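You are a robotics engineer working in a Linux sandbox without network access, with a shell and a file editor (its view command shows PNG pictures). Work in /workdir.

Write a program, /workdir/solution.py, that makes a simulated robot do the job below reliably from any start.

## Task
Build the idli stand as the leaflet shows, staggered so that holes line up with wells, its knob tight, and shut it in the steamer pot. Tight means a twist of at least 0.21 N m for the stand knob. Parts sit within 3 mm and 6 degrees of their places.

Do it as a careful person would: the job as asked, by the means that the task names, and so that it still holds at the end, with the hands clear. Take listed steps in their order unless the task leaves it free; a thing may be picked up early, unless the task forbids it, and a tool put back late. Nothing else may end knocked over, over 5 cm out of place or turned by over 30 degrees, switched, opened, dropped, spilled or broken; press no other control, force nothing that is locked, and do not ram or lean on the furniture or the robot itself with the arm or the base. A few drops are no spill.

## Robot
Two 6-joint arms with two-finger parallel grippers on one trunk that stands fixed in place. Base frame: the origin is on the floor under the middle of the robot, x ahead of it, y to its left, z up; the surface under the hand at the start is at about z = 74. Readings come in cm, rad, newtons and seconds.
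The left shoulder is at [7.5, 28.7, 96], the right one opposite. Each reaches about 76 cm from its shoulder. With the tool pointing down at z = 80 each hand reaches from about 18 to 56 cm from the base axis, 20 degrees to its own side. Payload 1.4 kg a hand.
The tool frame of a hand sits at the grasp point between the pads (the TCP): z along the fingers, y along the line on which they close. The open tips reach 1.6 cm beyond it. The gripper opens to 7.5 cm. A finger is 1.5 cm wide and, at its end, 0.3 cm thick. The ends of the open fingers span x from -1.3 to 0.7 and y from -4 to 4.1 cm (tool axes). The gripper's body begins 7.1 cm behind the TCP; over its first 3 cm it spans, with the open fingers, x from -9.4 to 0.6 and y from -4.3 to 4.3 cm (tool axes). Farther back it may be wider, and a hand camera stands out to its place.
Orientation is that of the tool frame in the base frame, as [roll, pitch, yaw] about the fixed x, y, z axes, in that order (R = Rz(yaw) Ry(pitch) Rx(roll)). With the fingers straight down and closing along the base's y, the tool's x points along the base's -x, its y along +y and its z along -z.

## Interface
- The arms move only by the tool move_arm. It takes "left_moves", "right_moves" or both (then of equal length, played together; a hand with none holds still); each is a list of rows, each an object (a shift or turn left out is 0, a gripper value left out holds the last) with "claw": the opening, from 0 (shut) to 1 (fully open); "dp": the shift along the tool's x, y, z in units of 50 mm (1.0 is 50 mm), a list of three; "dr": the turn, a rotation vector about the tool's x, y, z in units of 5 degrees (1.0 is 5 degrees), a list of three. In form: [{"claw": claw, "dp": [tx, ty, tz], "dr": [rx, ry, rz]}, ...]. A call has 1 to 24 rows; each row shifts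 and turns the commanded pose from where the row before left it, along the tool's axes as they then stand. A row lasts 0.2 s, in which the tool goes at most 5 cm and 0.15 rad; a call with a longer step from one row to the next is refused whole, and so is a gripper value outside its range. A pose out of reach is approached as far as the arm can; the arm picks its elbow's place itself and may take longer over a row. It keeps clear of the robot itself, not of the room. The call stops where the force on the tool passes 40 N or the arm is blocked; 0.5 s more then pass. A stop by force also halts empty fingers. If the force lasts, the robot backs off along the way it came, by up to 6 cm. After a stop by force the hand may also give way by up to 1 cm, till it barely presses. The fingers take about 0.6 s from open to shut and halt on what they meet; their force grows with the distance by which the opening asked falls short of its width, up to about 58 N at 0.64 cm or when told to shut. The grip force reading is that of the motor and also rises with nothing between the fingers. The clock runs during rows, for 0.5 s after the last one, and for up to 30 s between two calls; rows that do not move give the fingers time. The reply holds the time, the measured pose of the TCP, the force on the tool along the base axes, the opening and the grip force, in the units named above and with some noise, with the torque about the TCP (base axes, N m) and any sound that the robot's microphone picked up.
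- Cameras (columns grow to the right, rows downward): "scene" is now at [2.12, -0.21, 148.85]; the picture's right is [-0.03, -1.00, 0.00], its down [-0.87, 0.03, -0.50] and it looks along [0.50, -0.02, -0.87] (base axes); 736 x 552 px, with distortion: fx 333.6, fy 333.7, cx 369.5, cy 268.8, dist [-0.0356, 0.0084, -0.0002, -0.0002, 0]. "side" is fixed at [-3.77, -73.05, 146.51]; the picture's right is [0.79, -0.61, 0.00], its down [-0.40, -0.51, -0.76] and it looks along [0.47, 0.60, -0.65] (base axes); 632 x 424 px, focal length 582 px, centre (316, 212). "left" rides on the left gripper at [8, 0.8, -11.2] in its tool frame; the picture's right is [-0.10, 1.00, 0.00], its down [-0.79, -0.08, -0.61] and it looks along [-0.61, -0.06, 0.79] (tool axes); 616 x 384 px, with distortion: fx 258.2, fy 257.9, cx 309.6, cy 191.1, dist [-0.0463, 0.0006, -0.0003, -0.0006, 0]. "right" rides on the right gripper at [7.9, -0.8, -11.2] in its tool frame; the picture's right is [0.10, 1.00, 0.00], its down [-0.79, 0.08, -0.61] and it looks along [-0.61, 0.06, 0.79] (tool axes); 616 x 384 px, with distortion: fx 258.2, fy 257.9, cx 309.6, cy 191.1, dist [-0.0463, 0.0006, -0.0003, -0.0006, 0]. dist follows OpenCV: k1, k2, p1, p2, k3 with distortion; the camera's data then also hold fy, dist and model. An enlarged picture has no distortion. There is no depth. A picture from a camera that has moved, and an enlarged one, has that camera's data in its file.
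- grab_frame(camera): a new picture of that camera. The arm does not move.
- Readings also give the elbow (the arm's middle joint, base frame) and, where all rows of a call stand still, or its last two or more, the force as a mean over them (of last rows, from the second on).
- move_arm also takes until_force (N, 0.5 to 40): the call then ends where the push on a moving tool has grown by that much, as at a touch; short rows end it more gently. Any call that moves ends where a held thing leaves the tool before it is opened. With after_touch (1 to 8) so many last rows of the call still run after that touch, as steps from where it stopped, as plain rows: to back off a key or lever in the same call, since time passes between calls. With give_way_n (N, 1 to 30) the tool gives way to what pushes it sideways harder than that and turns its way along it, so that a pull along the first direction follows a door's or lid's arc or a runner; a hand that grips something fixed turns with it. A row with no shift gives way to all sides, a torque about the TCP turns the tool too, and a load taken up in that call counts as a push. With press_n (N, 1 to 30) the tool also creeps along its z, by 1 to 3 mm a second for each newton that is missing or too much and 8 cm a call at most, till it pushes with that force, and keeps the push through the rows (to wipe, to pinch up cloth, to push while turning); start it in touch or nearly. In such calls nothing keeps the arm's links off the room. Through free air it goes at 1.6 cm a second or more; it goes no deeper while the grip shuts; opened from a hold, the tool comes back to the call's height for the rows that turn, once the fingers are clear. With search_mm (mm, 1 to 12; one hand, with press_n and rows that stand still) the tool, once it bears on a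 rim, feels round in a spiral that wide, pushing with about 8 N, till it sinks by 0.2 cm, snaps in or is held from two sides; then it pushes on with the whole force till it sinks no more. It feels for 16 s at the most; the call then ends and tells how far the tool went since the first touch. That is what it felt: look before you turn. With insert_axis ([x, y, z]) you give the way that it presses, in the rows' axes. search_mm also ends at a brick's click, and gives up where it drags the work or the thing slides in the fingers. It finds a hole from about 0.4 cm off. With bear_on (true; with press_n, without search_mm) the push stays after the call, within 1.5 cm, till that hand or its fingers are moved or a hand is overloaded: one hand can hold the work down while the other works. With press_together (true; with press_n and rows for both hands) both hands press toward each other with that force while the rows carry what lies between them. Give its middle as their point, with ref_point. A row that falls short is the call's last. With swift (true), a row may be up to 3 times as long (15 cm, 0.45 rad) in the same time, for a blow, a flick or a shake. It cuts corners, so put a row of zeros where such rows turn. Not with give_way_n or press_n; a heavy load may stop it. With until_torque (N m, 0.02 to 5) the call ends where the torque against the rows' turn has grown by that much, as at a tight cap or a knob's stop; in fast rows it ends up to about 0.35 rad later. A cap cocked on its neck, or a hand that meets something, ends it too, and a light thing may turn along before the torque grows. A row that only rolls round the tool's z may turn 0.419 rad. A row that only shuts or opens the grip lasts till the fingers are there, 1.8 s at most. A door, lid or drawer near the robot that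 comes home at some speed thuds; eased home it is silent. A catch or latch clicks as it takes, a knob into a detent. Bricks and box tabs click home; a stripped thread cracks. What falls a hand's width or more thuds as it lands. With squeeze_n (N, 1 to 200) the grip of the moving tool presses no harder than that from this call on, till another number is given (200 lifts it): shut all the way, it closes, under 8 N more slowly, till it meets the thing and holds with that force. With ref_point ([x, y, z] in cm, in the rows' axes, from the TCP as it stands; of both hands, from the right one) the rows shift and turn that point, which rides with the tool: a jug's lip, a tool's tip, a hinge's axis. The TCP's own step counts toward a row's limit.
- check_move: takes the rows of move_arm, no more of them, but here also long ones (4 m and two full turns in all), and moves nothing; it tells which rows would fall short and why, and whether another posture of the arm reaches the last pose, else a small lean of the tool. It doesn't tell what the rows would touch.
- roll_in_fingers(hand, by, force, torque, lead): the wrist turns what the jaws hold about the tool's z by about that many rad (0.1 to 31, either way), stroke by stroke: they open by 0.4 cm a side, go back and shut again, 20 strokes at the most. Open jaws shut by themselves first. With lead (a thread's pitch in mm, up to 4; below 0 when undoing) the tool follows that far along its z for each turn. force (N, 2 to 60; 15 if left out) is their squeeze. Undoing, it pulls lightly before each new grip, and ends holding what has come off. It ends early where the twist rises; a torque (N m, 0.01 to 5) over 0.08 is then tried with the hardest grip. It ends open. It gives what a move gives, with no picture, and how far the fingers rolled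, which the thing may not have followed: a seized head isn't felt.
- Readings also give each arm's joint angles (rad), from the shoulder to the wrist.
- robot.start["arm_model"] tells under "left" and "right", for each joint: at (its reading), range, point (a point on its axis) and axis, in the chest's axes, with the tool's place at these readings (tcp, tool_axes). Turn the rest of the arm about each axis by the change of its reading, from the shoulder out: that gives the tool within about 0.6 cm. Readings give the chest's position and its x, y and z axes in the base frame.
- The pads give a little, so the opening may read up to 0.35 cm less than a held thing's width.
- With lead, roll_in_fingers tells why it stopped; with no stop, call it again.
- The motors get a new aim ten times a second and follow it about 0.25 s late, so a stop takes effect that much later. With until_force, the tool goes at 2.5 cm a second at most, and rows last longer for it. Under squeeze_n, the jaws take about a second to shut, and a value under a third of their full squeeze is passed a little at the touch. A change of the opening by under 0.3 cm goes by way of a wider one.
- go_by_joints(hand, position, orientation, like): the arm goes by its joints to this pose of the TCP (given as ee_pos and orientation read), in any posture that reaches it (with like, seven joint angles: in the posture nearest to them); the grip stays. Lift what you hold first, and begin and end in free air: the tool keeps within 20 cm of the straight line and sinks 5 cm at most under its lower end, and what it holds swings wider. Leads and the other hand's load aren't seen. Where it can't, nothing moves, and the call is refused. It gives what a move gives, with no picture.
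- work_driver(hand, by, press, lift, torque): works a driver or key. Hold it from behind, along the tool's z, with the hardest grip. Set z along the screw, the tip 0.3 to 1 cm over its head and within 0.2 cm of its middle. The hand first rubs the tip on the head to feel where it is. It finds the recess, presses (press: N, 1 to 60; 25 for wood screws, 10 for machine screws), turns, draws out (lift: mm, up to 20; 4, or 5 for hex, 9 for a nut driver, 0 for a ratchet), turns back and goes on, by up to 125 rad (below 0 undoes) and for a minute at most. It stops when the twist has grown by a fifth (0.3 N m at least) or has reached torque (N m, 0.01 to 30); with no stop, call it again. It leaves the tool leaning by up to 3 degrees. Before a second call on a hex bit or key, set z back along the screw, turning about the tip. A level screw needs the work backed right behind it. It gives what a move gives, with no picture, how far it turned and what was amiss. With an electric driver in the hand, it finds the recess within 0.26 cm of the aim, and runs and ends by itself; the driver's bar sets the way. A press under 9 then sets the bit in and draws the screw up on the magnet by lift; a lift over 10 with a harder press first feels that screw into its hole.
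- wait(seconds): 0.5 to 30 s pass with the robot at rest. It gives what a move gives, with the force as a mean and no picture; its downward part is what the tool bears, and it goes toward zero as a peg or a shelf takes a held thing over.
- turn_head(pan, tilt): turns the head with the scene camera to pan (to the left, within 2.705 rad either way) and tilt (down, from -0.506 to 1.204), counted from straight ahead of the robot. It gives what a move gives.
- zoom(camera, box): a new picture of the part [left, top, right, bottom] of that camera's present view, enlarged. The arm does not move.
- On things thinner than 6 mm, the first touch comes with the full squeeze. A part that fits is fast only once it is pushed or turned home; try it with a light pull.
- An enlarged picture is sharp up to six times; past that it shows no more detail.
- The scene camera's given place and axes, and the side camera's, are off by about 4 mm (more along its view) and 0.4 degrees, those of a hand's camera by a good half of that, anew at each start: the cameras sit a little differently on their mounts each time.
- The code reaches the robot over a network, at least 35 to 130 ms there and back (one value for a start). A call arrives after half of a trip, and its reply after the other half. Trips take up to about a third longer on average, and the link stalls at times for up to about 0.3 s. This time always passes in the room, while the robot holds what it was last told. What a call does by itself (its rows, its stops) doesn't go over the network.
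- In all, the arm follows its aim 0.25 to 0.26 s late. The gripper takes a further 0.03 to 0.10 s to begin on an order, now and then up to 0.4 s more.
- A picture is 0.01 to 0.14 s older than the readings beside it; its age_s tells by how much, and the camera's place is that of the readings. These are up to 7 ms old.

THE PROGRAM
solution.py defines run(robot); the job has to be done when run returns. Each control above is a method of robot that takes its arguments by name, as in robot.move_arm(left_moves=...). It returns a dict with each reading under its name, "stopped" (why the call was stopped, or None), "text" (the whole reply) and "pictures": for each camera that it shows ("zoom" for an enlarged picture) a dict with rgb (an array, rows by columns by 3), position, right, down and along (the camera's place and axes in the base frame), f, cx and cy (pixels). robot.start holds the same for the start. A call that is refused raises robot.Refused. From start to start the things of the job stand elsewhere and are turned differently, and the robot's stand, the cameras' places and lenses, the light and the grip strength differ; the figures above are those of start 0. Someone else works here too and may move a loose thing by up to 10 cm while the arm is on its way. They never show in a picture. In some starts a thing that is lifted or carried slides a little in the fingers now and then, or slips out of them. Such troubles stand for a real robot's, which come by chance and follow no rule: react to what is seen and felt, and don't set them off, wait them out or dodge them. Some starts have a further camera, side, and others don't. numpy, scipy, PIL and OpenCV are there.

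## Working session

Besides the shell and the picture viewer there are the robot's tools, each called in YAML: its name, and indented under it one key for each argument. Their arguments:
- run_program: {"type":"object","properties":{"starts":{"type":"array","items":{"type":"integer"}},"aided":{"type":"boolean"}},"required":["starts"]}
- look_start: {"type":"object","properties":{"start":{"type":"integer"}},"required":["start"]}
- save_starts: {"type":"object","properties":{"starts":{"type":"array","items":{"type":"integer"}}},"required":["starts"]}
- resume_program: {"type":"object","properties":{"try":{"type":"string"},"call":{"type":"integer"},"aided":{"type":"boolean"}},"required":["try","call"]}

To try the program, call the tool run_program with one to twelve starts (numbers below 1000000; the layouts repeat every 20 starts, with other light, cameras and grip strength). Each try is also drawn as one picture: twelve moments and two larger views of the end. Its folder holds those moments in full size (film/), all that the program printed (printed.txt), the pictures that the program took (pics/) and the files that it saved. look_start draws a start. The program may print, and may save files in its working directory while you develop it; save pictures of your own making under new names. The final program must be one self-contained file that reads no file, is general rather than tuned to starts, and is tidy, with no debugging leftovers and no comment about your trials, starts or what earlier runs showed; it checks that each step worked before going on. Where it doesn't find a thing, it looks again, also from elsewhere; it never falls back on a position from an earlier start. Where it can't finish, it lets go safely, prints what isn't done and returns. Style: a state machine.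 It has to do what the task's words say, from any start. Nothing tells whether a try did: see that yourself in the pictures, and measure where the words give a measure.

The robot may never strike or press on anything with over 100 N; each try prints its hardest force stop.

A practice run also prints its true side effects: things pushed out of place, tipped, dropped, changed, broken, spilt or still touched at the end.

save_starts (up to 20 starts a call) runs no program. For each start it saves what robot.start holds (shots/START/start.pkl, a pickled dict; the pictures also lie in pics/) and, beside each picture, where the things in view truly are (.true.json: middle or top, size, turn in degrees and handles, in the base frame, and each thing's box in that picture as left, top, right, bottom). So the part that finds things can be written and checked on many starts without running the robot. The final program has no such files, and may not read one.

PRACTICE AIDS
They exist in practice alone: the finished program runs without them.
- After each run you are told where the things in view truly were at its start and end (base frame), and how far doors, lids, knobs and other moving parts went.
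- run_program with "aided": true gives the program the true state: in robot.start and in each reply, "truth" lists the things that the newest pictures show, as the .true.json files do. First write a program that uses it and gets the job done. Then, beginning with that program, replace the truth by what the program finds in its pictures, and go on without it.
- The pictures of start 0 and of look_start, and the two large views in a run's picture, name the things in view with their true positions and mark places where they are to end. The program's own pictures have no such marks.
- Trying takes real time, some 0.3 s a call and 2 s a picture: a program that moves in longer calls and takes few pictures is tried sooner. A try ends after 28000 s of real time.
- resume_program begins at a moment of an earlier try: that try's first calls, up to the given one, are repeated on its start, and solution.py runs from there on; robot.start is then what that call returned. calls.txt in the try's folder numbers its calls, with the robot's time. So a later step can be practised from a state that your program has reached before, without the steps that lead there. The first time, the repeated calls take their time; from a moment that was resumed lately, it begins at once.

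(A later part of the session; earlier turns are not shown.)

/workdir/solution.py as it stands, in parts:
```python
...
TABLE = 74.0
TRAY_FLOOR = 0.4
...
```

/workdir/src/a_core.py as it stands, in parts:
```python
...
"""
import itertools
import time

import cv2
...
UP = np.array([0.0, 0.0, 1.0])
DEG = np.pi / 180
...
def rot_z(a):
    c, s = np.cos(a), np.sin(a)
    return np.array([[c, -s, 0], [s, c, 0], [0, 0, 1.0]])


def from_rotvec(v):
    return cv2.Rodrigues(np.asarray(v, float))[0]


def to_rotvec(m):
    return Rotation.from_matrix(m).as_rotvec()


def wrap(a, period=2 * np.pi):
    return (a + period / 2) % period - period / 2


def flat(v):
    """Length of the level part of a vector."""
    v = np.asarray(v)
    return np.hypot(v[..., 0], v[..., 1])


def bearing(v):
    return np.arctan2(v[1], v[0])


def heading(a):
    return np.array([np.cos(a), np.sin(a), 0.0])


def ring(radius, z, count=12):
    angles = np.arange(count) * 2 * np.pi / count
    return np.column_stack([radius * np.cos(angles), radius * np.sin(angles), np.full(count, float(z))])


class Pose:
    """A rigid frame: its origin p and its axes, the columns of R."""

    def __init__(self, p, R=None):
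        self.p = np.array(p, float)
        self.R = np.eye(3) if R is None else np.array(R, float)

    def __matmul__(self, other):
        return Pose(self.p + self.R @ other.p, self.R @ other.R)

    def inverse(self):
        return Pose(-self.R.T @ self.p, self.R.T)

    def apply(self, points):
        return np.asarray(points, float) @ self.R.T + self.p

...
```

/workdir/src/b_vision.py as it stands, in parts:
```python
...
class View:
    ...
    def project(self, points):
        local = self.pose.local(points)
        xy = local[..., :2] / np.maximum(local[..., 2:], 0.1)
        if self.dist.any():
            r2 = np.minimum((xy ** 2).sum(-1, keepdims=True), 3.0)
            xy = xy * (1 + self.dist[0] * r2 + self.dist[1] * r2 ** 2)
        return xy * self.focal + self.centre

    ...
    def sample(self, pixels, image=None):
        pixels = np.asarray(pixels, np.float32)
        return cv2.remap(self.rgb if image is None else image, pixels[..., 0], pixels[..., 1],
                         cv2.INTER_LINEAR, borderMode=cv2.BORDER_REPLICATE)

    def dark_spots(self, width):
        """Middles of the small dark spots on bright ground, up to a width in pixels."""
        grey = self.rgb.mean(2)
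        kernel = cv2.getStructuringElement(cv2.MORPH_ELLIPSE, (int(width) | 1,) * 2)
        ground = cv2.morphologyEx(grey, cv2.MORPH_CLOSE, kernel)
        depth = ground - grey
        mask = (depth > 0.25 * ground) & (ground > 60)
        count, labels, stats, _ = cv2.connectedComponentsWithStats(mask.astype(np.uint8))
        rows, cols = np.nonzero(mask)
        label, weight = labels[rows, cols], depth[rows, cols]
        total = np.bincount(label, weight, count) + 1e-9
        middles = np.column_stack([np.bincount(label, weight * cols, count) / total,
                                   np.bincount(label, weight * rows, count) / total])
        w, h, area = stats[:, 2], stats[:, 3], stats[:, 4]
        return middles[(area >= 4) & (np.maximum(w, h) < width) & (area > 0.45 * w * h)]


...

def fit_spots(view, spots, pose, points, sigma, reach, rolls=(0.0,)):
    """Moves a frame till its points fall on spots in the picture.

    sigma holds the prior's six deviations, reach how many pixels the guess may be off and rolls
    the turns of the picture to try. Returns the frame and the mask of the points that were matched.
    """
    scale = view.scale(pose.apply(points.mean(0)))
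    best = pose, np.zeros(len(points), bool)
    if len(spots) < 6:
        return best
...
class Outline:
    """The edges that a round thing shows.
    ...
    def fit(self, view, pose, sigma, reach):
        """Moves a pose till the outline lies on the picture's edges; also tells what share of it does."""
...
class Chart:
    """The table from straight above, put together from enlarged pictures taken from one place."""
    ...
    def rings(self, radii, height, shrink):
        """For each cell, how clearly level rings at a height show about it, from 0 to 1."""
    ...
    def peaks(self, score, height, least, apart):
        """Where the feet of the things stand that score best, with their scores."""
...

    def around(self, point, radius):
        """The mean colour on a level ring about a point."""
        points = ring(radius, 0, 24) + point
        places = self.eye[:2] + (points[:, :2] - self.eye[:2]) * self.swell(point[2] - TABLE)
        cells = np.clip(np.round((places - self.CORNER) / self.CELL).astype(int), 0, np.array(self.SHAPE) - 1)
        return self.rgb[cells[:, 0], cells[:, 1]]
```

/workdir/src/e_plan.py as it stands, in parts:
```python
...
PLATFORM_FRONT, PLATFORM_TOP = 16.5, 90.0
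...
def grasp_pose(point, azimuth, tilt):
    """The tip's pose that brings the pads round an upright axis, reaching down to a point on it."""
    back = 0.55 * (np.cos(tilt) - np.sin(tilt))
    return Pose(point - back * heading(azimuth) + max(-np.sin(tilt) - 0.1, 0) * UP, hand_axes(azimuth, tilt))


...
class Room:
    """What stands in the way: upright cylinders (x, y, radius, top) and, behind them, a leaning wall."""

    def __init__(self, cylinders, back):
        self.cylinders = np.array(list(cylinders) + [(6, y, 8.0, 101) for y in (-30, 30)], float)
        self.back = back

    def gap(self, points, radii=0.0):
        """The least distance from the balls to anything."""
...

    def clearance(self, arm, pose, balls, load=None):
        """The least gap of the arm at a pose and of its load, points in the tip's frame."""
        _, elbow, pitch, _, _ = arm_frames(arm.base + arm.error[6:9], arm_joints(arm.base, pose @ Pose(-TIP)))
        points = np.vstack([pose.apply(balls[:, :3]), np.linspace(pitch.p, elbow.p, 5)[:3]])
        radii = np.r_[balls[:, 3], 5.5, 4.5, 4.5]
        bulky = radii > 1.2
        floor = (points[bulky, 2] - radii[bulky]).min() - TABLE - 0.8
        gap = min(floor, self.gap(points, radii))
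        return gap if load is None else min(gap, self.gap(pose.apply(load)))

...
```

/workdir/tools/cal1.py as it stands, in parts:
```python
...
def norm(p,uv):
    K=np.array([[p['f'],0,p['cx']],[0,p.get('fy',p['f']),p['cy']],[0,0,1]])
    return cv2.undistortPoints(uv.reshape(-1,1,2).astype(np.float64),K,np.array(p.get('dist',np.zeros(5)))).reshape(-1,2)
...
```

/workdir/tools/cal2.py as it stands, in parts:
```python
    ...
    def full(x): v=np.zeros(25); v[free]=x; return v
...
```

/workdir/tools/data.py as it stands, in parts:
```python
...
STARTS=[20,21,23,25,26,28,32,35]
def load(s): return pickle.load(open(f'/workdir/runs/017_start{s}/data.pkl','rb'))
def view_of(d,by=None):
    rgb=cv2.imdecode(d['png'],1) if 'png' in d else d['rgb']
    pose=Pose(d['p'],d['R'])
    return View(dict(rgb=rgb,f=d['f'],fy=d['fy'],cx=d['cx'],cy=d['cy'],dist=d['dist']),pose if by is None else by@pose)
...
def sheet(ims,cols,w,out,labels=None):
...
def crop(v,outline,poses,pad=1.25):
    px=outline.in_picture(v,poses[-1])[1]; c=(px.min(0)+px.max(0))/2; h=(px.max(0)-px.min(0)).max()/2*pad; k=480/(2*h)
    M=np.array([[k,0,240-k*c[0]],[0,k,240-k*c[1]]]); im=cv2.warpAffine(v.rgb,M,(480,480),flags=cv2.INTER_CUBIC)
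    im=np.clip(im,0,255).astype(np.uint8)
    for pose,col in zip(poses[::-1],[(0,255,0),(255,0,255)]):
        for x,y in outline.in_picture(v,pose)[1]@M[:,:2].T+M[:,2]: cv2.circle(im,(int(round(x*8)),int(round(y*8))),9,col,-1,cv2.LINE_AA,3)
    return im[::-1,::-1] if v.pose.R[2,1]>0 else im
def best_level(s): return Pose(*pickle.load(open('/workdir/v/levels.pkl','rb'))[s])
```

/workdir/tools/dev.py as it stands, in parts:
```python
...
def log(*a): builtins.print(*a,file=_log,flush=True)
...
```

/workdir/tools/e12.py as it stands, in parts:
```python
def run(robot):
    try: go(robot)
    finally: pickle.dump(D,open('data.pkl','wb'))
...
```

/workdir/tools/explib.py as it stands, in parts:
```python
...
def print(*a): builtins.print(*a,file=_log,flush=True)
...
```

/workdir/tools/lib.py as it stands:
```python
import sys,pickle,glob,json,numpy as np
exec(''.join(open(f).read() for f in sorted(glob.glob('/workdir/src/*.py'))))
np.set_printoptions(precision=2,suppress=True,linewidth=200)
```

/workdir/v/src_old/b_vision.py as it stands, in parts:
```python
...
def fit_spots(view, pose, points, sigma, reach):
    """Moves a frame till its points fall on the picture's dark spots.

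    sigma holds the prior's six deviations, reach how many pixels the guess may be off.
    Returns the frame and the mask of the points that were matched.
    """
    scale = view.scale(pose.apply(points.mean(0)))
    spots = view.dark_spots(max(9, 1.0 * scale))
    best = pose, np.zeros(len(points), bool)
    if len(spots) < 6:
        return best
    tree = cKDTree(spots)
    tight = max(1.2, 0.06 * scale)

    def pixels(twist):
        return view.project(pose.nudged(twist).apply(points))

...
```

```bash
cd /workdir; cat > src/c_things.py <<'E'
# ---------------------------------------------------------------- the things

ROD_TOP = 16.3
COLLAR_TOP = 1.6
SPACER_HEIGHT = 2.0
HUB_HEIGHT = 1.3
TIER = SPACER_HEIGHT + HUB_HEIGHT
TIERS = 4
KNOB_SEAT = COLLAR_TOP + TIERS * TIER
THREAD_LENGTH = 0.6  # from where the knob rests on the thread to its seat
WELL_DEPTH = 1.0
PLATE_RADIUS = 7.65
POT_RIM = 15.5
POT_FLOOR = 0.4
LID_SEAT = 14.7
STAGGER, PLATE_PERIOD = 60 * DEG, 120 * DEG
HOLES = np.array([radius * heading((angle + group) * DEG) + 0.1 * UP for group in (0, 120, 240)
                  for radius, angle in [(4.0, 0), (5.2, -8), (5.2, 8), (6.4, -14), (6.4, 0), (6.4, 14)]])


class Kind:
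    """A round part; heights count from its foot, a plate's from the foot of its hub.

    body lists (radius, top) of upright cylinders that enclose it and hull (radius, height) of the
    rings that lead when it is carried. outline is what the head sees of it and handle what a hand's
    camera sees. The fingers' tips take it at the height grip, where it is width thick.
    """

    def __init__(self, name, body, hull=(), outline=None, handle=None, grip=0.0, width=0.0, squeeze=0.0, weight=0.0):
        self.name, self.body, self.outline, self.handle = name, body, outline, handle or outline
        self.grip, self.width, self.squeeze, self.weight = grip, width, squeeze, weight
        self.hull = np.vstack([np.zeros((0, 3))] + [ring(r, z, 20 if r > 2 else 4) for r, z in hull])
        self.radius = max(radius for radius, _ in body)
        self.opening = width + 1.5


ROD = Outline(0.025, [(0.197, 16.3, 0, 0, 180), (0.284, 16.145, 0, 0, 80)], [(0.293, 14.9, 16.0)])
SPACER = Kind(
    "spacer", [(0.8, SPACER_HEIGHT)], [(0.8, 0)],
    Outline(0.04, [(0.783, 1.97, 0, 0, 180), (0.377, 1.97, 0, 0, 180), (0.795, 0, 0, 0, 80)], [(0.792, 0.1, 1.9)]),
    grip=1.1, width=1.6, squeeze=30, weight=0.2)
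PLATE = Kind(
    "plate", [(PLATE_RADIUS, 0.3), (0.9, HUB_HEIGHT)], [(PLATE_RADIUS, -0.2), (6.0, -WELL_DEPTH)],
    Outline(0.08, [(7.554, 0.1, 0.09, 0, 180)]),
    Outline(0.04, [(0.89, 1.28, 0, 0, 180), (0.377, 1.28, 0, 0, 180)], [(0.895, 0.2, 1.2)]),
    grip=0.4, width=1.8, squeeze=50, weight=1.5)
KNOB = Kind(
    "knob", [(1.5, 3.3)], [(1.0, 0)],
    Outline(0.06, [(1.315, 2.962, 0.16, 90, 180), (1.478, 1.874, 0, 0, 80), (0.874, 0, 0, 0, 80)],
            [(1.51, 1.95, 2.85), (0.851, 0.1, 1.0)]),
    grip=1.7, width=3.0, squeeze=40, weight=0.2)
LID = Kind(
    "lid", [(9.1, 1.6), (7.5, 3.2), (5.0, 4.7), (1.7, 8.0)], [(9.1, 0)],
    Outline(0.1, [(8.99, 0.885, 0.123, 0, 130), (8.99, 0.885, -0.123, 0, 110), (1.22, 7.22, 0.35, 80, 180)]),
    Outline(0.04, [(1.228, 7.185, 0.35, 90, 180), (1.354, 6.27, 0.2, 0, 90)], [(1.56, 6.5, 7.1)]),
    grip=6.0, width=3.2, squeeze=50, weight=1.0)
POT = Kind(
    "pot", [(9.1, POT_RIM)], outline=Outline(0.1, [(8.895, 15.44, 0.174, 0, 180), (8.895, 15.44, -0.174, 0, 180)]))
POT_HANDLE = Kind("pot handle", [(2.4, 13.5)])
STAND = Kind(
    "stand", [(5.6, 1.0), (1.0, COLLAR_TOP), (0.8, ROD_TOP)], [(5.6, 0), (PLATE_RADIUS, 2.6)],
    Outline(0.08, [(5.41, 0.33, 0, 0, 180), (0.82, 1.66, 0, 0, 130)], [(0.29, 4, 16)]), ROD,
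    grip=ROD_TOP - 1.2, width=0.6, squeeze=58, weight=1.0)
BUILT_STAND = Kind(  # its heights count from the foot of its knob
    "built stand", [(PLATE_RADIUS, -1.0), (1.5, 3.3)], [(5.6, -KNOB_SEAT), (PLATE_RADIUS, -12.0), (PLATE_RADIUS, -6.0)],
    KNOB.outline, grip=1.9, width=3.0, squeeze=58, weight=7.0)


class Thing:
    def __init__(self, kind, pose):
        self.kind, self.pose = kind, pose

    @property
    def p(self):
        return self.pose.p

    def cylinders(self):
        return [(self.p[0], self.p[1], radius, self.p[2] + top) for radius, top in self.kind.body]


def plate_height(tier):
    """Of a plate's hub over the stand's foot; the lowest plate is tier 1."""
    return COLLAR_TOP + tier * TIER - HUB_HEIGHT


def deviations(level, height, lean, yaw=1e-3):
    return np.array([level, level, height, lean, lean, yaw])


def fit_plate(view, guess, sigma, reach):
    """A plate's pose by its holes, at whatever turn, and how many of them were seen."""
    scale = view.scale(guess.p)
    spots = view.dark_spots(max(9, scale))
    if len(spots) < 6:
        return guess, 0
    leads = []
    for turn in np.arange(-60, 60, 4) * DEG:
        pose = guess @ Pose(np.zeros(3), rot_z(turn))
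        shifts = (spots[None] - view.project(pose.apply(HOLES))[:, None]).reshape(-1, 2)
        shifts = shifts[np.hypot(*shifts.T) < reach * scale]
        if len(shifts):
            leads.append((cKDTree(shifts).query_ball_point(shifts, 0.2 * scale, return_length=True).max(), pose))
    leads.sort(key=lambda lead: -lead[0])
    fits = [fit_spots(view, spots, pose, HOLES, sigma, reach * scale) for _, pose in leads[:3]]
    return max([(pose, used.sum()) for pose, used in fits], key=lambda fit: fit[1], default=(guess, 0))


E
python3 - <<'E'
import re
p='/workdir/src/a_core.py'; s=open(p).read()
s=s.replace('''class Pose:
    """A rigid frame''','''def ring(radius, z, count=12):
    angles = np.arange(count) * 2 * np.pi / count
    return np.column_stack([radius * np.cos(angles), radius * np.sin(angles), np.full(count, float(z))])


class Pose:
    """A rigid frame''')
s=s.replace('import itertools\n','import itertools\nimport time\n')
open(p,'w').write(s)
p='/workdir/src/b_vision.py'; s=open(p).read()
s=s.replace('def fit_spots(view, pose, points, sigma, reach, rolls=(0.0,)):','def fit_spots(view, spots, pose, points, sigma, reach, rolls=(0.0,)):')
s=s.replace("Moves a frame till its points fall on the picture's dark spots.","Moves a frame till its points fall on spots in the picture.")
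s=s.replace("    spots = view.dark_spots(max(9, 1.0 * scale))\n","")
open(p,'w').write(s)
E
cat > v/q3.py <<'E'
exec(open('/workdir/tools/lib.py').read()); HH=HOLES
exec(open('/workdir/tools/data.py').read()); HOLES=HH
import time
ims=[];lab=[]
items=[]
for s in STARTS:
    for d in load(s):
        if d.get('kind')=='plate': items.append((str(s)+d['tag'],view_of(d),Pose([*d['at'][:2],75.4],rot_z(d['yaw']+30*DEG)),d['tilt']))
for k in pickle.load(open('runs/012_start9/keep.pkl','rb')):
    if k[0].startswith('plate') and not k[0].endswith(' on'):
        tip=Pose(k[2]['p'],k[2]['R']); t=np.arccos(-tip.R[2,2]); az=bearing(tip.R[:,1])-np.pi/2
        g=grasp_pose(np.zeros(3),az,t); items.append((k[0],view_of(k[1]),Pose(tip.p-g.p-0.4*UP),t))
for n,v,g,t in items:
    t0=time.time(); p,c=fit_plate(v,g,deviations(.5,.3,.01,.1),1.0); t1=time.time()
    q,sh=PLATE.handle.fit(v,g,deviations(.5,.3,.002),1.0)
    print(n,'tilt %.0f'%(t/DEG),'holes',c,p.p-g.p,'yaw %.1f'%(wrap(p.yaw-g.yaw,120*DEG)/DEG),'hub %.2f'%sh,q.p-g.p,'diff',q.p-p.p,'%.2fs'%(t1-t0))
    ims.append(crop(v,PLATE.handle,[q],2.0)); lab.append(n)
sheet(ims,7,270,'v/t.png',lab)
E
sed -i '/^HOLES=/d' tools/data.py; python3 v/q3.py
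```

```text
20hover tilt 16 holes 18 [ 0.02 -0.11  0.15] yaw -0.3 hub 0.78 [ 0.01 -0.09  0.09] diff [-0.01  0.02 -0.06] 0.04s
20near tilt 16 holes 17 [-0.03 -0.17  0.17] yaw -0.4 hub 0.65 [-0.03 -0.19  0.1 ] diff [ 0.   -0.02 -0.07] 0.03s
21hover tilt 40 holes 11 [-0.15  0.08 -0.29] yaw 0.3 hub 0.80 [-0.14  0.08 -0.38] diff [ 0.01  0.   -0.08] 0.03s
21near tilt 40 holes 12 [-0.22 -0.12 -0.24] yaw 0.1 hub 0.65 [ 0.28 -0.26 -0.5 ] diff [ 0.5  -0.14 -0.26] 0.04s
23hover tilt 47 holes 12 [-0.26 -0.08 -0.14] yaw 0.0 hub 0.80 [-0.32 -0.13 -0.16] diff [-0.06 -0.04 -0.01] 0.05s
23near tilt 47 holes 12 [-0.25 -0.1  -0.04] yaw -0.2 hub 0.46 [0.25 0.2  0.12] diff [0.51 0.3  0.16] 0.04s
25hover tilt 40 holes 13 [ 0.04 -0.29 -0.12] yaw -0.6 hub 0.90 [-0.   -0.27 -0.16] diff [-0.04  0.01 -0.04] 0.04s
25near tilt 40 holes 14 [ 0.08 -0.18 -0.15] yaw -0.4 hub 0.78 [ 0.   -0.16 -0.2 ] diff [-0.08  0.02 -0.05] 0.04s
26hover tilt 40 holes 12 [-0.08  0.06 -0.06] yaw 0.8 hub 0.93 [-0.06  0.06 -0.14] diff [ 0.02 -0.01 -0.07] 0.04s
26near tilt 40 holes 16 [-0.16 -0.01 -0.05] yaw 0.8 hub 0.89 [-0.1  -0.03 -0.15] diff [ 0.06 -0.01 -0.09] 0.05s
32hover tilt 40 holes 12 [-0.13 -0.15 -0.17] yaw 0.2 hub 0.91 [-0.12 -0.15 -0.24] diff [ 0.01 -0.   -0.07] 0.05s
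32near tilt 40 holes 17 [-0.12 -0.11 -0.13] yaw 0.2 hub 0.86 [-0.08 -0.12 -0.23] diff [ 0.05 -0.01 -0.09] 0.05s
35hover tilt 16 holes 15 [-0.24 -0.31  0.08] yaw -0.0 hub 0.66 [-0.25 -0.24  0.08] diff [-0.01  0.06  0.  ] 0.04s
35near tilt 16 holes 11 [-0.26 -0.3   0.07] yaw -0.0 hub 0.79 [-0.26 -0.28  0.02] diff [-0.01  0.01 -0.04] 0.04s
plate78 at tilt 47 holes 0 [0. 0. 0.] yaw -60.0 hub 0.85 [-0.26 -0.14  0.12] diff [-0.26 -0.14  0.12] 0.11s
plate78 held tilt 47 holes 13 [-0.14 -0.17  0.18] yaw -54.5 hub 0.35 [-0.12 -0.09  0.23] diff [0.02 0.08 0.05] 0.03s
plate78 over tilt 47 holes 0 [0. 0. 0.] yaw -36.0 hub 0.79 [-0.12 -0.02  0.09] diff [-0.12 -0.02  0.09] 0.11s
plate81 at tilt 33 holes 6 [-0.04  0.01  0.2 ] yaw 20.6 hub 0.88 [-0.2   0.05  0.22] diff [-0.16  0.04  0.02] 0.12s
plate81 held tilt 33 holes 12 [-0.17  0.01  0.28] yaw 19.9 hub 0.59 [-0.06  0.01  0.14] diff [ 0.11  0.01 -0.14] 0.03s
plate81 over tilt 33 holes 0 [0. 0. 0.] yaw -24.0 hub 0.78 [-0.1   0.12  0.2 ] diff [-0.1   0.12  0.2 ] 0.12s
plate84 at tilt 25 holes 6 [-0.3   0.05  0.12] yaw -49.5 hub 0.96 [-0.34  0.09  0.11] diff [-0.04  0.04 -0.01] 0.11s
plate84 held tilt 25 holes 16 [-0.16  0.03  0.24] yaw -49.3 hub 0.60 [-0.1   0.01  0.11] diff [ 0.06 -0.02 -0.13] 0.04s
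plate84 over tilt 25 holes 0 [0. 0. 0.] yaw 24.0 hub 0.68 [-0.01  0.04  0.11] diff [-0.01  0.04  0.11] 0.11s
plate88 at tilt 25 holes 7 [-0.11  0.23  0.13] yaw -59.6 hub 0.91 [-0.25  0.11  0.19] diff [-0.15 -0.12  0.06] 0.10s
plate88 held tilt 25 holes 11 [-0.04 -0.02  0.21] yaw -59.7 hub 0.69 [0.1  0.1  0.01] diff [ 0.14  0.12 -0.2 ] 0.04s
plate88 over tilt 25 holes 0 [0. 0. 0.] yaw -28.0 hub 0.86 [-0.09  0.12  0.22] diff [-0.09  0.12  0.22] 0.11s
```

```bash
cd /workdir; python3 - <<'E'
p='/workdir/src/c_things.py'; s=open(p).read()
s=s.replace('''    Outline(0.04, [(0.89, 1.28, 0, 0, 180), (0.377, 1.28, 0, 0, 180)], [(0.895, 0.2, 1.2)]),
''','')
open(p,'w').write(s)
p='/workdir/src/b_vision.py'; s=open(p).read()
i=s.index('    def around(self, point, radius):')
s=s[:i]+'''    def bare_table(self, seeds):
        """For every other cell, whether it shows the same even surface as most of a ring of seeds."""
        plain = Chart(self.views[:1]).rgb
        small = cv2.resize(plain, None, fx=0.5, fy=0.5, interpolation=cv2.INTER_AREA)
        logs = np.log(cv2.GaussianBlur(small, (0, 0), 0.8) + 16)
        tones = np.dstack([logs.mean(2), 2 * (logs[..., 0] - logs[..., 2])])
        rough = np.linalg.norm(cv2.morphologyEx(tones, cv2.MORPH_GRADIENT, np.ones((3, 3))), axis=2)
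        even = cv2.erode((rough < 0.17).astype(np.uint8), np.ones((3, 3)))
        labels = cv2.connectedComponents(even, connectivity=4)[1]
        keep = []
        for points in seeds:
            cells = np.clip((points[:, :2] - self.CORNER) / (2 * self.CELL), 0, np.array(even.shape) - 1).astype(int)
            keep.append(np.bincount(labels[cells[:, 0], cells[:, 1]], minlength=2)[1:].argmax() + 1)
        return np.isin(labels, keep)


'''
s=s.replace('''    def dark_spots(self, width):''','''    def grey(self, points):
        return self.sample(self.project(points)[None])[0].mean(1)

    def darkness(self, point, inner, outer):
        """How much darker a level ring about a point is than a wider one, from 0 to 1."""
        inside, outside = (np.median(self.grey(point + ring(radius, 0, 24))) for radius in (inner, outer))
        return 1 - (inside + 5) / (outside + 5)

    def dark_spots(self, width):''')
open(p,'w').write(s)
E
cat > src/f_scene.py <<'E'
# ---------------------------------------------------------------- the scene

class Scene:
    """What the head's camera finds on the table while the arms are out of its way.

    Before the camera has been levelled, heights are left loose.
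    """

    def __init__(self, head, back=None):
        self.head, self.back, self.views = head, back or 75.0, []
        self.sigma = deviations(0.4, 0.04, 0.002) if back else deviations(1.0, 1.0, 0.02)
        self.chart = Chart([head.look(np.array([41, y, TABLE + 1]), radius)
                            for y, radius in [(0, 100), (-38, 25), (-4, 25), (30, 25)]])
        self.pot = self.lid = self.stand = self.top_plate = self.top_knob = self.knob = None
        self.plates, self.spacers, self.handles = [], [], []
        self.tiers, self.top_spacer, self.covered = 0, False, False
        self.find_pot()
        self.find_lid()
        self.find_plates()
        self.find_stand()
        self.find_small_parts(self.chart, self.close)

    def close(self, point, radius):
        """An enlarged picture of a ball about a point; one that is at hand will do."""
        for view in self.views:
            if view.inside(view.project(point), radius * view.scale(point)):
                return view
        self.views.append(self.head.look(point, radius))
        return self.views[-1]

    def candidates(self, chart, radii, height, least, apart):
        """The feet of things on the work surface that show level rings at a height, the clearest first."""
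        score = chart.rings(radii, height, 1 if max(radii) < 1 else 2)
        return [foot for _, foot in chart.peaks(score, height, least, apart)
                if PLATFORM_FRONT + 2 < foot[0] < self.back and abs(foot[1]) < 70]

    def find_pot(self):
        for foot in self.candidates(self.chart, [8.72, 9.07], 15.44, 0.4, 6)[:3]:
            view = self.close(foot + 15 * UP, 12.5)
            pose, share = POT.outline.fit(view, Pose(foot), self.sigma, 0.6)
            if share > 0.4:
                self.pot = Thing(POT, pose)
                self.find_handles(view)
                return

    def find_handles(self, view):
        """Looks for the dark bar of the nearer handle; where none shows, one is assumed all round."""
        angles = bearing(view.pose.p - self.pot.p) + np.arange(-90, 90, 3) * DEG
        bar = np.array([[0, y, 0] for y in np.linspace(-1.5, 1.5, 7)])

        def contrast(angle):
            on, inside, outside = (view.grey(Pose(self.pot.p + 12.9 * UP, rot_z(angle)).apply(bar + [radius, 0, 0]))
                                   for radius in (11.5, 10.3, 12.7))
            return np.mean(1 - (on + 5) / (np.minimum(inside, outside) + 5))

        best = max(angles, key=contrast)
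        turns = [0, np.pi] if contrast(best) > 0.25 else np.arange(12) * np.pi / 6
        self.handles = [Thing(POT_HANDLE, Pose(self.pot.p + 9.8 * heading(best + turn + side)))
                        for turn in turns for side in (-0.2, 0.2)]

    def find_lid(self):
        on_pot = [self.pot.p + LID_SEAT * UP] if self.pot else []
        for foot in on_pot + self.candidates(self.chart, [9.05], 0.9, 0.35, 4)[:4]:
            view = self.close(foot + 3 * UP, 11)
            pose, share = LID.outline.fit(view, Pose(foot), np.maximum(self.sigma, deviations(0, 0.3, 0.04)), 0.8)
            if share > 0.5 and view.darkness(pose.apply(7.0 * UP), 1.0, 3.0) > 0.4:
                self.lid, self.covered = Thing(LID, pose), foot[2] > TABLE + 1
                return

    def find_plates(self):
        sigma = np.maximum(self.sigma, deviations(0, 0.3, 0.02, 0.1))
        for height in [TRAY_FLOOR + WELL_DEPTH] + [plate_height(tier + 1) for tier in range(TIERS)]:
            for foot in self.candidates(self.chart, [7.55], height + 0.1, 0.5, 6)[:6]:
                if all(flat(foot - plate.p) > 4 for plate in self.plates):
                    guess = Pose(foot + height * UP)
                    pose, holes = fit_plate(self.close(guess.p, 8.5), guess, sigma, 0.6)
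                    if holes >= 8:
                        self.plates.append(Thing(PLATE, pose))

    def find_stand(self):
        """Finds the stand by its foot or by its top plate, and what else is on its rod."""
        for foot in self.candidates(self.chart, [5.41], 0.33, 0.6, 4)[:2]:
            pose, share = STAND.outline.fit(self.close(foot + 7 * UP, 10), Pose(foot), self.sigma, 0.6)
            if share > 0.6:
                self.stand = Thing(STAND, pose)
                break
        highest = max(self.plates, key=lambda plate: plate.p[2], default=None)
        if not self.stand and highest and highest.p[2] > TABLE + plate_height(1) - 1:
            self.plates.remove(highest)
            floor = TABLE + POT_FLOOR * bool(self.pot and flat(highest.p - self.pot.p) < 3)
            self.tiers = int(np.clip(round((highest.p[2] - floor - plate_height(0)) / TIER), 1, TIERS))
            sight = highest.p - self.chart.eye
            middle = highest.p + sight * (floor + plate_height(self.tiers) - highest.p[2]) / sight[2]
            self.top_plate, self.stand = highest, Thing(STAND, Pose([middle[0], middle[1], floor]))
        if not self.stand:
            return
        seat = self.stand.p + (COLLAR_TOP + self.tiers * TIER) * UP
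        view = self.close(seat + 2 * UP, 4)
        if self.tiers < TIERS:
            self.top_spacer = SPACER.outline.fit(view, Pose(seat), deviations(0.08, 0.08, 0.002), 0.15)[1] > 0.45
        elif view.darkness(seat + 3.0 * UP, 1.0, 2.5) > 0.4:
            self.top_knob = Thing(KNOB, KNOB.outline.fit(view, Pose(seat), deviations(0.05, 0.4, 0.002), 0.5)[0])

    def find_small_parts(self, chart, close):
        """Adds the loose spacers and the knob that a chart shows; close gives enlarged pictures from its eye."""
        big = [thing for thing in self.things if thing.kind not in (SPACER, KNOB)]
        room, sigma = Room(big, self.back), np.maximum(self.sigma, deviations(0.4, 0.25, 0.01))

        def finds(kind, radii, height, least):
            for foot in self.candidates(chart, radii, height, least, 2)[:40]:
                known = any(flat(foot - thing.p) < 1.5 for thing in self.things)
                if not known and not room.hides(foot + (height + 0.3) * UP, chart.eye):
                    view = close(foot + UP, 3.5)
                    yield view, *kind.outline.fit(view, Pose(foot + 0.2 * UP), sigma, 0.5)

        wanted = TIERS - self.tiers - self.top_spacer
        for _, pose, share in itertools.islice(finds(SPACER, [0.77, 0.39], 1.9, 0.5), 8 if wanted else 0):
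            if share > 0.6:
                self.spacers.append(Thing(SPACER, pose))
            if len(self.spacers) >= wanted:
                break
        if not (self.knob or self.top_knob or self.covered):
            for view, pose, share in itertools.islice(finds(KNOB, [1.45], 2.9, 0.4), 8):
                if share > 0.3 and view.darkness(pose.p + 2.9 * UP, 1.0, 2.3) > 0.35:
                    self.knob = Thing(KNOB, pose)
                    break

    @property
    def things(self):
        single = [self.pot, self.lid, self.stand, self.top_plate, self.top_knob, self.knob]
        return [thing for thing in single if thing] + self.plates + self.spacers + self.handles

    @property
    def potted(self):
        return bool(self.stand and self.pot and flat(self.stand.p - self.pot.p) < 3)

    def room(self, *without):
        return Room([thing for thing in self.things if thing not in without], self.back)

    def levelling(self):
        """The correction of the head's pose that lays the plates, the stand and the pot level at their heights."""
        marks = [(plate, TABLE + TRAY_FLOOR + WELL_DEPTH, 0.06, 0.3 * DEG) for plate in self.plates]
        marks += [(self.stand, TABLE, 0.12, 1.0), (self.pot, TABLE, 0.08, 1.0)]
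        eye = self.chart.eye

        def correction(x):
            return Pose(eye + x[2] * UP, from_rotvec([x[0], x[1], 0])) @ Pose(-eye)

        def misfit(x):
            poses = [correction(x) @ thing.pose for thing, _, _, _ in marks]
            return np.concatenate([x[:2] / (0.5 * DEG)] + [
                np.r_[(pose.p[2] - height) / noise, pose.R[:2, 2] / wobble]
                for pose, (_, height, noise, wobble) in zip(poses, marks)])

        return correction(least_squares(misfit, np.zeros(3), loss="soft_l1").x)

    def free_spots(self, radius, vacated):
        """Places where the table shows bare, or has just been vacated, for a radius all round."""
        seeds = [thing.p + ring(thing.kind.radius + 2.5, 0, 36) for thing in (self.stand, self.lid, vacated) if thing]
        bare = self.chart.bare_table(seeds)
        cells = np.moveaxis(np.indices(bare.shape), 0, -1)
        places = Chart.CORNER + (2 * cells + 0.5) * Chart.CELL
        bare |= flat(places - vacated.p[:2]) < vacated.kind.body[0][0] + 1.5
        bare &= (places[..., 0] < self.back) & (places[..., 0] > PLATFORM_FRONT)
        space = cv2.distanceTransform(bare.astype(np.uint8), cv2.DIST_L2, 5) * 2 * Chart.CELL
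        return [np.r_[place, TABLE] for place in places[::5, ::5][space[::5, ::5] > radius]]


E
python3 - <<'E'
p='/workdir/src/e_plan.py'; s=open(p).read()
s=s.replace('''    def __init__(self, cylinders, back):
        self.cylinders = np.array(list(cylinders) + [(6, y, 8.0, 101) for y in (-30, 30)], float)
        self.back = back
''','''    def __init__(self, things, back):
        shoulders = [(6, y, 8.0, 101) for y in (-30, 30)]
        self.cylinders = np.array([part for thing in things for part in thing.cylinders()] + shoulders, float)
        self.back = back
''')
s=s.replace('''    def clearance(self''','''    def hides(self, point, eye):
        """Whether something stands between a point and an eye."""
        return self.gap(np.linspace(point, point + (eye - point) * min(20 / (eye[2] - point[2]), 1), 50)) < 0

    def clearance(self''')
open(p,'w').write(s)
E
cat > tools/fake.py <<'E'
exec(open('/workdir/tools/data.py').read())
import time
class FakeHead:
    """serves recorded zooms: the sharpest recorded picture that holds the asked ball"""
    def __init__(s,D,by=None):
        s.level=by or Pose(np.zeros(3)); s.D=[d for d in D if d['tag'] in('scene','tile','plate','stand','pot','lid','knob')]; s.n=0
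    def look(s,point=None,radius=None):
        s.n+=1; V=[view_of(d,s.level) for d in s.D]
        v=V[0]; K=np.array([[v.focal[0],0,v.centre[0]],[0,v.focal[1],v.centre[1]],[0,0,1]]); v.rgb=cv2.undistort(v.rgb,K,v.dist); v.dist=v.dist*0
        if radius>=50: return v
        if radius==25: return min(V[1:4],key=lambda v:np.linalg.norm(v.project(point)-v.size/2))
        ok=[v for v in V if v.inside(v.project(point),0.85*radius*v.scale(point))] or V[:1]
        return max(ok,key=lambda v:v.focal[0])
    def correct(s,by): s.level=by@s.level
NAMES={'idli stand':STAND,'spacer sleeve':SPACER,'idli plate':PLATE,'stand knob':KNOB,'steamer lid':LID,'steamer pot':POT}
def true_things(T):
    return [Thing(NAMES[t['name']],Pose([*t['centre'][:2],t['foot_top_z'][1]-HUB_HEIGHT if t['name']=='idli plate' else t['foot_top_z'][0]],rot_z((t['yaw']+30*(t['name']=='idli plate'))*DEG))) for t in T if t['name'] in NAMES]
E
cat > v/q4.py <<'E'
exec(open('/workdir/tools/fake.py').read())
for s in STARTS:
    D=load(s); H=FakeHead(D); t0=time.process_time(); S=Scene(H); t1=time.process_time()
    by=S.levelling(); e=(by@best_level(s).inverse()); print(s,'level err deg',to_rotvec(e.R)/DEG,'shift at stand',e.apply(S.stand.p)-S.stand.p,'cpu %.1f'%(t1-t0),'pics',H.n)
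    H.level=best_level(s); back=max(max(p.p[0] for p in S.plates)+9,S.pot.p[0]+12); S=Scene(H,back); TT=true_things(D[0]['truth'])
    for k in NAMES.values():
        f=[t for t in S.things if t.kind is k]; tr=[t for t in TT if t.kind is k]
        print('   ',k.name,len(f),'/',len(tr),*[t.p-min(tr,key=lambda x:flat(x.p-t.p)).p for t in f] )
    yaw=[t['yaw'] for t in D[0]['truth'] if t['name']=='steamer pot'][0]
    print('    handles',len(S.handles),wrap(bearing(S.handles[0].p+S.handles[1].p-2*S.pot.p)-yaw*DEG,np.pi)/DEG,'lid lean',S.lid and S.lid.pose.lean/DEG,[t['tilt'] for t in D[0]['truth'] if t['name']=='steamer lid'],S.top_spacer,S.covered)
E
python3 v/q4.py
```

```text
20 level err deg [-0.04 -0.11 -0.15] shift at stand [ 0.82 -0.51 -0.12] cpu 3.6 pics 6Traceback (most recent call last):
  File "/workdir/v/q4.py", line 5, in <module>
    H.level=best_level(s); back=max(max(p.p[0] for p in S.plates)+9,S.pot.p[0]+12); S=Scene(H,back); TT=true_things(D[0]['truth'])
                                    ~~~^^^^^^^^^^^^^^^^^^^^^^^^^^
ValueError: max() iterable argument is empty
```

```bash
cd /workdir; cat >> tools/fake.py <<'E'
Scene.close=lambda s,p,r: s.head.look(p,r)
_cache={}
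_view_of=view_of
def view_of(d,by=None):
    if 'png' in d and 'rgb' not in d: d['rgb']=cv2.imdecode(d.pop('png'),1).astype(np.float32)
    return _view_of(d,by)
E
python3 v/q4.py
```

```text
20 level err deg [ 0.1  -0.14 -0.15] shift at stand [ 0.85 -0.32 -0.05] cpu 3.3 pics 34
    stand 1 / 1 [-0.07 -0.03  0.03]
    spacer 4 / 4 [ 0.33 -0.3  -1.12] [-0.16  0.02  0.05] [ 0.23 -0.01 -0.42] [ 0.18  0.05 -0.36]
    plate 4 / 4 [ 0.02 -0.04  0.03] [ 0.07  0.04 -0.05] [-0.01  0.06 -0.01] [-0.02  0.01 -0.03]
    knob 1 / 1 [ 0.06 -0.02 -0.17]
    lid 1 / 1 [-0.06  0.03  0.04]
    pot 1 / 1 [-0.03 -0.    0.02]
    handles 4 0.12651586585983346 lid lean 0.25218735835605677 [0] False False
21 level err deg [ 0.1  -0.09 -0.19] shift at stand [-0.09 -0.26 -0.05] cpu 3.1 pics 30
    stand 1 / 1 [ 0.03 -0.    0.03]
    spacer 4 / 4 [ 0.11 -0.09 -0.44] [ 0.12 -0.26 -0.54] [ 0.04  0.04 -0.12] [ 0.23 -0.13 -0.68]
    plate 4 / 4 [-0.04  0.02  0.05] [ 0.   -0.03  0.02] [ 0.07  0.03 -0.06] [-0.05  0.03  0.  ]
    knob 1 / 1 [ 0.03  0.   -0.11]
    lid 1 / 1 [-0.03  0.02  0.  ]
    pot 1 / 1 [-0.09  0.05  0.04]
    handles 4 -1.914798147901516 lid lean 0.24271020181570205 [0] False False
23 level err deg [ 0.13 -0.21 -0.06] shift at stand [-0.09  0.3  -0.06] cpu 3.4 pics 36
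    stand 1 / 1 [-0.03 -0.04  0.08]
    spacer 3 / 4 [ 0.04 -0.01 -0.14] [ 0.09 -0.05 -0.29] [-0.06  0.03  0.19]
    plate 4 / 4 [ 0.05  0.05 -0.  ] [ 0.08  0.03 -0.06] [ 0.    0.05 -0.04] [ 0.06  0.05 -0.12]
    knob 1 / 1 [-0.04 -0.   -0.08]
    lid 1 / 1 [-0.27  0.31  0.92]
    pot 1 / 1 [-0.08  0.01  0.03]
    handles 4 -1.059367020989779 lid lean 4.479754825533049 [4] False False
25 level err deg [ 0.1  -0.13  0.34] shift at stand [-0.49  0.32 -0.03] cpu 3.3 pics 32
    stand 1 / 1 [-0.01  0.01  0.01]
    spacer 4 / 4 [-0.03 -0.02 -0.02] [0.02 0.04 0.  ] [ 0.18  0.02 -0.58] [ 0.47 -0.04 -0.94]
    plate 4 / 4 [ 0.02 -0.01 -0.01] [-0.01 -0.04 -0.01] [ 0.02 -0.02 -0.01] [ 0.01  0.04 -0.03]
    knob 1 / 1 [-0.1   0.06  0.13]
    lid 1 / 1 [-0.05  0.04  0.07]
    pot 1 / 1 [-0.04  0.05  0.05]
    handles 4 -0.2615285338736806 lid lean 0.2856754959239459 [0] False False
26 level err deg [ 0.11 -0.11 -0.06] shift at stand [ 0.31  0.02 -0.05] cpu 2.8 pics 31
    stand 1 / 1 [-0.02  0.02  0.04]
    spacer 4 / 4 [ 0.2  -0.12 -0.58] [-0.12  0.02 -0.  ] [ 0.37 -0.35 -0.82] [ 0.31 -0.06 -0.79]
    plate 4 / 4 [-0.03  0.01  0.05] [ 0.02 -0.02  0.03] [ 0.03  0.01 -0.04] [-0.02 -0.05 -0.01]
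    knob 1 / 1 [-0.2   0.1   0.35]
    lid 1 / 1 [-0.03  0.01  0.05]
    pot 1 / 1 [-0.04  0.02  0.03]
    handles 4 -1.8266938452155275 lid lean 0.23227090582524346 [0] False False
28 level err deg [ 0.18 -0.12  0.03] shift at stand [ 0.31  0.03 -0.08] cpu 2.4 pics 29
    stand 1 / 1 [-0.05  0.04  0.05]
    spacer 4 / 4 [ 0.07  0.01 -0.2 ] [ 0.18 -0.22 -0.44] [ 0.09  0.   -0.02] [ 0.13 -0.01 -0.37]
    plate 4 / 4 [ 0.01 -0.06  0.03] [-0.   -0.03 -0.06] [ 0.03 -0.01  0.05] [-0.01  0.01 -0.02]
    knob 1 / 1 [ 0.01 -0.07 -0.18]
    lid 1 / 1 [-0.04  0.04  0.05]
    pot 1 / 1 [-0.07  0.08  0.06]
    handles 4 2.3244358458628818 lid lean 0.3204756732100022 [0] False False
32 level err deg [ 0.13 -0.12 -0.08] shift at stand [ 0.34  0.06 -0.09] cpu 3.2 pics 35
    stand 1 / 1 [-0.02 -0.01  0.04]
    spacer 3 / 4 [-0.14 -0.01  0.07] [-0.05  0.02 -0.03] [ 0.07 -0.   -0.24]
    plate 4 / 4 [-0.02  0.03  0.02] [-0.01 -0.02  0.01] [ 0.01  0.05 -0.02] [ 0.02 -0.01 -0.04]
    knob 1 / 1 [-0.2   0.02  0.34]
    lid 1 / 1 [-0.28  0.21  0.97]
    pot 1 / 1 [-0.08 -0.01  0.05]
    handles 4 0.4019528493516157 lid lean 4.532483544734695 [4] False False
35 level err deg [ 0.08 -0.04 -0.02] shift at stand [-0.1  -0.04 -0.04] cpu 2.9 pics 32
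    stand 1 / 1 [ 0.   -0.01 -0.02]
    spacer 3 / 4 [-0.02  0.02 -0.1 ] [-0.07  0.   -0.02] [ 0.13 -0.04 -0.43]
    plate 4 / 4 [-0.03  0.04 -0.  ] [ 0.03  0.04 -0.02] [-0.04 -0.03  0.03] [ 0.02 -0.02 -0.02]
    knob 1 / 1 [-0.14  0.05  0.2 ]
    lid 1 / 1 [-0.07  0.04  0.05]
    pot 1 / 1 [-0.09  0.04  0.06]
    handles 4 -1.946683651748293 lid lean 0.3022166769716451 [0] False False
```

```bash
cd /workdir; sed -i 's/room, sigma = Room(big, self.back), np.maximum(self.sigma, deviations(0.4, 0.25, 0.01))/room, sigma = Room(big, self.back), deviations(0.4, 0.02, 0.002)/' src/f_scene.py
cat > v/q5.py <<'E'
exec(open('/workdir/tools/fake.py').read())
class One:
    def __init__(s,v): s.v=v
    def look(s,*a): return s.v
of=Outline.fit
def fit(self,*a):
    r=of(self,*a)
    if self is SPACER.outline and a[3]==0.15: print('      top spacer share %.2f'%r[1])
    if self is LID.outline: print('      lid share %.2f'%r[1],r[0].p)
    return r
Outline.fit=fit
for f in ('012','016'):
  for k in pickle.load(open(f'runs/{f}_start9/keep.pkl','rb')):
    if (k[0].endswith(' on') and k[0]!='knob on') or k[0] in('in pot','end'):
        S=Scene(One(view_of(k[1])),66)
        print(k[0],'stand',S.stand and S.stand.p,'tiers',S.tiers,'top',S.top_plate and (S.top_plate.p,S.top_plate.pose.yaw/DEG),'spacer',S.top_spacer,'knob',S.top_knob and S.top_knob.p,'pot',S.pot and S.pot.p,'lid',S.lid and (S.lid.p,S.lid.pose.R[:2,2]/DEG),S.covered,len(S.spacers),S.knob and S.knob.p,len(S.handles))
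        if S.stand and not S.top_knob:
            p,sh=ROD.fit(S.head.v,Pose(S.stand.p),deviations(.15,.03,.002),0.3); print('      rod',p.p-S.stand.p,sh)
D=load(35); print([t['centre'] for t in D[0]['truth'] if t['name'] in('spacer sleeve','steamer lid','steamer pot')])
import cProfile,pstats
H=FakeHead(D,best_level(35)); cProfile.run('S=Scene(H,66)','/tmp/p'); pstats.Stats('/tmp/p').sort_stats('cumtime').print_stats(22); print([s.p for s in S.spacers])
E
python3 v/q5.py | cut -c1-220; grep -h "ON\|IN POT" runs/012_start9/log.txt | cut -c1-330
```

```text
      top spacer share 0.49
spacer76 on stand [45.87 -3.7  74.04] tiers 0 top None spacer True knob None pot None lid None False 0 [44.94 -3.68 74.2 ] 0
      rod [-0.09  0.02  0.01] 0.8148148148148148
      lid share 0.38 [46.7  -2.97 73.35]
plate78 on stand None tiers 0 top None spacer False knob None pot None lid None False 0 None 0
      lid share 0.42 [46.79 -3.27 73.86]
spacer79 on stand None tiers 0 top None spacer False knob None pot None lid None False 0 None 0
      lid share 0.48 [49.6  -3.54 74.14]
      top spacer share 0.20
plate81 on stand [44.33 -3.78 74.  ] tiers 3 top (array([44.64, -3.8 , 83.74]), np.float64(-23.377940483833182)) spacer False knob None pot None lid None False 0 None 0
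      rod [-0.15 -0.02 -0.02] 0.5555555555555556
      lid share 0.51 [49.68 -3.55 74.02]
      top spacer share 0.40
spacer82 on stand [44.33 -3.79 74.  ] tiers 3 top (array([44.64, -3.8 , 83.73]), np.float64(-23.38111352850999)) spacer False knob None pot None lid None False 0 None 0
      rod [-0.14 -0.02 -0.02] 0.5555555555555556
      lid share 0.54 [52.79 -3.92 74.46]
      lid share 0.34 [46.28 -2.52 73.28]
      top spacer share 0.18
plate84 on stand [48.74 -4.04 74.  ] tiers 2 top (array([48.24, -4.01, 81.62]), np.float64(38.91540410636216)) spacer False knob None pot None lid None False 0 None 0
      rod [-0.21  0.22 -0.01] 0.14814814814814814
      lid share 0.52 [52.62 -3.85 74.79]
      lid share 0.35 [46.3  -2.52 73.24]
      top spacer share 0.46
spacer86 on stand [48.74 -4.04 74.  ] tiers 2 top (array([48.25, -4.01, 81.61]), np.float64(38.909477915085255)) spacer True knob None pot None lid None False 0 None 0
      rod [0. 0. 0.] 0.0
      lid share 0.70 [54.98 -4.52 74.44]
      lid share 0.30 [46.69 -2.55 73.48]
      top spacer share 0.17
plate88 on stand [48.7  -4.24 74.  ] tiers 3 top (array([48.2 , -4.2 , 84.89]), np.float64(-21.107885128349974)) spacer False knob None pot None lid None False 0 None 0
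      rod [-0.27  0.11 -0.01] 0.25925925925925924
      lid share 0.74 [ 48.3  -21.21  88.46]
      lid share 0.68 [ 58.21 -24.88  74.69]
in pot stand [ 48.9  -20.95  74.4 ] tiers 4 top (array([ 48.84, -20.93,  87.97]), np.float64(-27.48483610576011)) spacer False knob [ 48.84 -20.97  89.16] pot [ 48.04 -21.1   74.21] lid (array([ 58.21, -24.88,  74.69]), 
end stand None tiers 0 top None spacer False knob None pot None lid None False 0 [ 62.   -27.66  74.2 ] 0
[[19.7, -9.4, 75.0], [48.8, -19.2, 75.0], [53.1, -15.5, 75.0], [29.2, -16.3, 75.0], [44.7, -37.0, 81.8], [28.2, -50.5, 77.8]]
      lid share 0.82 [ 44.82 -37.11  88.39]
      lid share 0.94 [ 28.13 -50.46  74.05]
      top spacer share 0.23
Tue Dec 22 15:13:13 2026    /tmp/p

         390400 function calls (390394 primitive calls) in 2.601 seconds

   Ordered by: cumulative time
   List reduced from 294 to 22 due to restriction <22>

   ncalls  tottime  percall  cumtime  percall filename:lineno(function)
        1    0.000    0.000    2.601    2.601 {built-in method builtins.exec}
        1    0.000    0.000    2.601    2.601 <string>:1(<module>)
        1    0.000    0.000    2.601    2.601 <string>:864(__init__)
        1    0.000    0.000    1.196    1.196 <string>:925(find_plates)
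       12    0.015    0.001    0.901    0.075 <string>:520(fit_plate)
        1    0.000    0.000    0.792    0.792 <string>:959(find_small_parts)
        9    0.000    0.000    0.791    0.088 <string>:964(finds)
       10    0.000    0.000    0.740    0.074 <string>:886(candidates)
       12    0.000    0.000    0.645    0.054 /workdir/v/q5.py:6(fit)
       12    0.003    0.000    0.644    0.054 <string>:335(fit)
       10    0.003    0.000    0.644    0.064 <string>:395(rings)
       14    0.105    0.007    0.567    0.041 <string>:215(edge_field)
       12    0.022    0.002    0.533    0.044 <string>:198(dark_spots)
    15826    0.487    0.000    0.487    0.000 {method 'reduce' of 'numpy.ufunc' objects}
       20    0.007    0.000    0.406    0.020 {built-in method builtins.sum}
       30    0.000    0.000    0.398    0.013 <string>:403(<genexpr>)
       20    0.397    0.020    0.397    0.020 {filter2D}
       12    0.394    0.033    0.394    0.033 {morphologyEx}
       12    0.014    0.001    0.388    0.032 <string>:317(best_shift)
      418    0.066    0.000    0.347    0.001 <string>:224(refine)
       30    0.024    0.001    0.338    0.011 <string>:239(fit_spots)
       56    0.036    0.001    0.298    0.005 <string>:219(<genexpr>)


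[array([ 48.62, -19.11,  74.2 ]), array([ 52.89, -15.45,  74.2 ]), array([ 29.12, -16.22,  74.2 ])]
spacer76 ON [] [([46.0, -3.7, 76.6], 168.0, 0, [75.6, 77.6])] [([45.9, -3.7, 82.1], 170.0, 0, [74.0, 90.3])]
plate78 ON [([46.0, -3.6, 77.7], -113.0, 0, [76.6, 78.9])] [([46.0, -3.6, 76.6], 168.0, 0, [75.6, 77.6])] [([46.0, -3.7, 82.1], 170.0, 0, [74.0, 90.3])]
spacer79 ON [([46.5, -4.0, 77.7], -114.0, 0, [76.6, 78.9])] [([46.4, -3.9, 79.9], 5.0, 0, [78.9, 80.9]), ([46.5, -3.9, 76.6], 168.0, 0, [75.6, 77.6])] [([46.4, -4.0, 82.1], 170.0, 0, [74.0, 90.3])]
plate81 ON [([46.5, -4.0, 77.7], -114.0, 0, [76.6, 78.9]), ([46.4, -4.0, 81.0], -173.0, 0, [79.9, 82.2])] [([46.4, -3.9, 79.9], 5.0, 0, [78.9, 80.9]), ([46.5, -3.9, 76.6], 168.0, 0, [75.6, 77.6])] [([46.4, -4.0, 82.1], 170.0, 0, [74.0, 90.3])]
spacer82 ON [([46.5, -4.0, 77.7], -114.0, 0, [76.6, 78.9]), ([46.4, -4.0, 81.0], -173.0, 0, [79.9, 82.2])] [([46.4, -3.9, 79.9], 5.0, 0, [78.9, 80.9]), ([46.5, -4.0, 76.6], 168.0, 0, [75.6, 77.6]), ([46.4, -4.0, 83.2], 122.0, 0, [82.2, 84.2])] [([46.4, -4.0, 82.1], 170.0, 0, [74.0, 90.3])]
plate84 ON [([46.5, -4.0, 77.7], -114.0, 0, [76.6, 78.9]), ([46.4, -4.0, 81.0], -173.0, 0, [79.9, 82.2]), ([46.5, -4.0, 84.3], -112.0, 0, [83.2, 85.5])] [([46.4, -3.9, 79.9], 5.0, 0, [78.9, 80.9]), ([46.5, -4.0, 76.6], 168.0, 0, [75.6, 77.6]), ([46.4, -4.0, 83.2], 122.0, 0, [82.2, 84.2])] [([46.4, -4.0, 82.1], 170.0, 0, [74.0, 9
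spacer86 ON [([46.5, -4.0, 77.7], -114.0, 0, [76.6, 78.9]), ([46.4, -4.0, 81.0], -173.0, 0, [79.9, 82.2]), ([46.5, -4.0, 84.3], -112.0, 0, [83.2, 85.5])] [([46.4, -3.9, 79.9], 5.0, 0, [78.9, 80.9]), ([46.5, -3.9, 76.6], 168.0, 0, [75.6, 77.6]), ([46.5, -3.9, 86.5], 5.0, 0, [85.5, 87.5]), ([46.4, -4.0, 83.2], 122.0, 0, [82.2, 84.
plate88 ON [([46.3, -4.0, 87.6], -172.0, 0, [86.5, 88.8]), ([46.5, -4.0, 77.7], -114.0, 0, [76.6, 78.9]), ([46.4, -4.0, 81.0], -173.0, 0, [79.9, 82.2]), ([46.5, -4.0, 84.3], -112.0, 0, [83.2, 85.5])] [([46.4, -3.9, 79.9], 5.0, 0, [78.9, 80.9]), ([46.5, -4.0, 76.6], 168.0, 0, [75.6, 77.6]), ([46.5, -3.9, 86.5], 5.0, 0, [85.5, 87.
```

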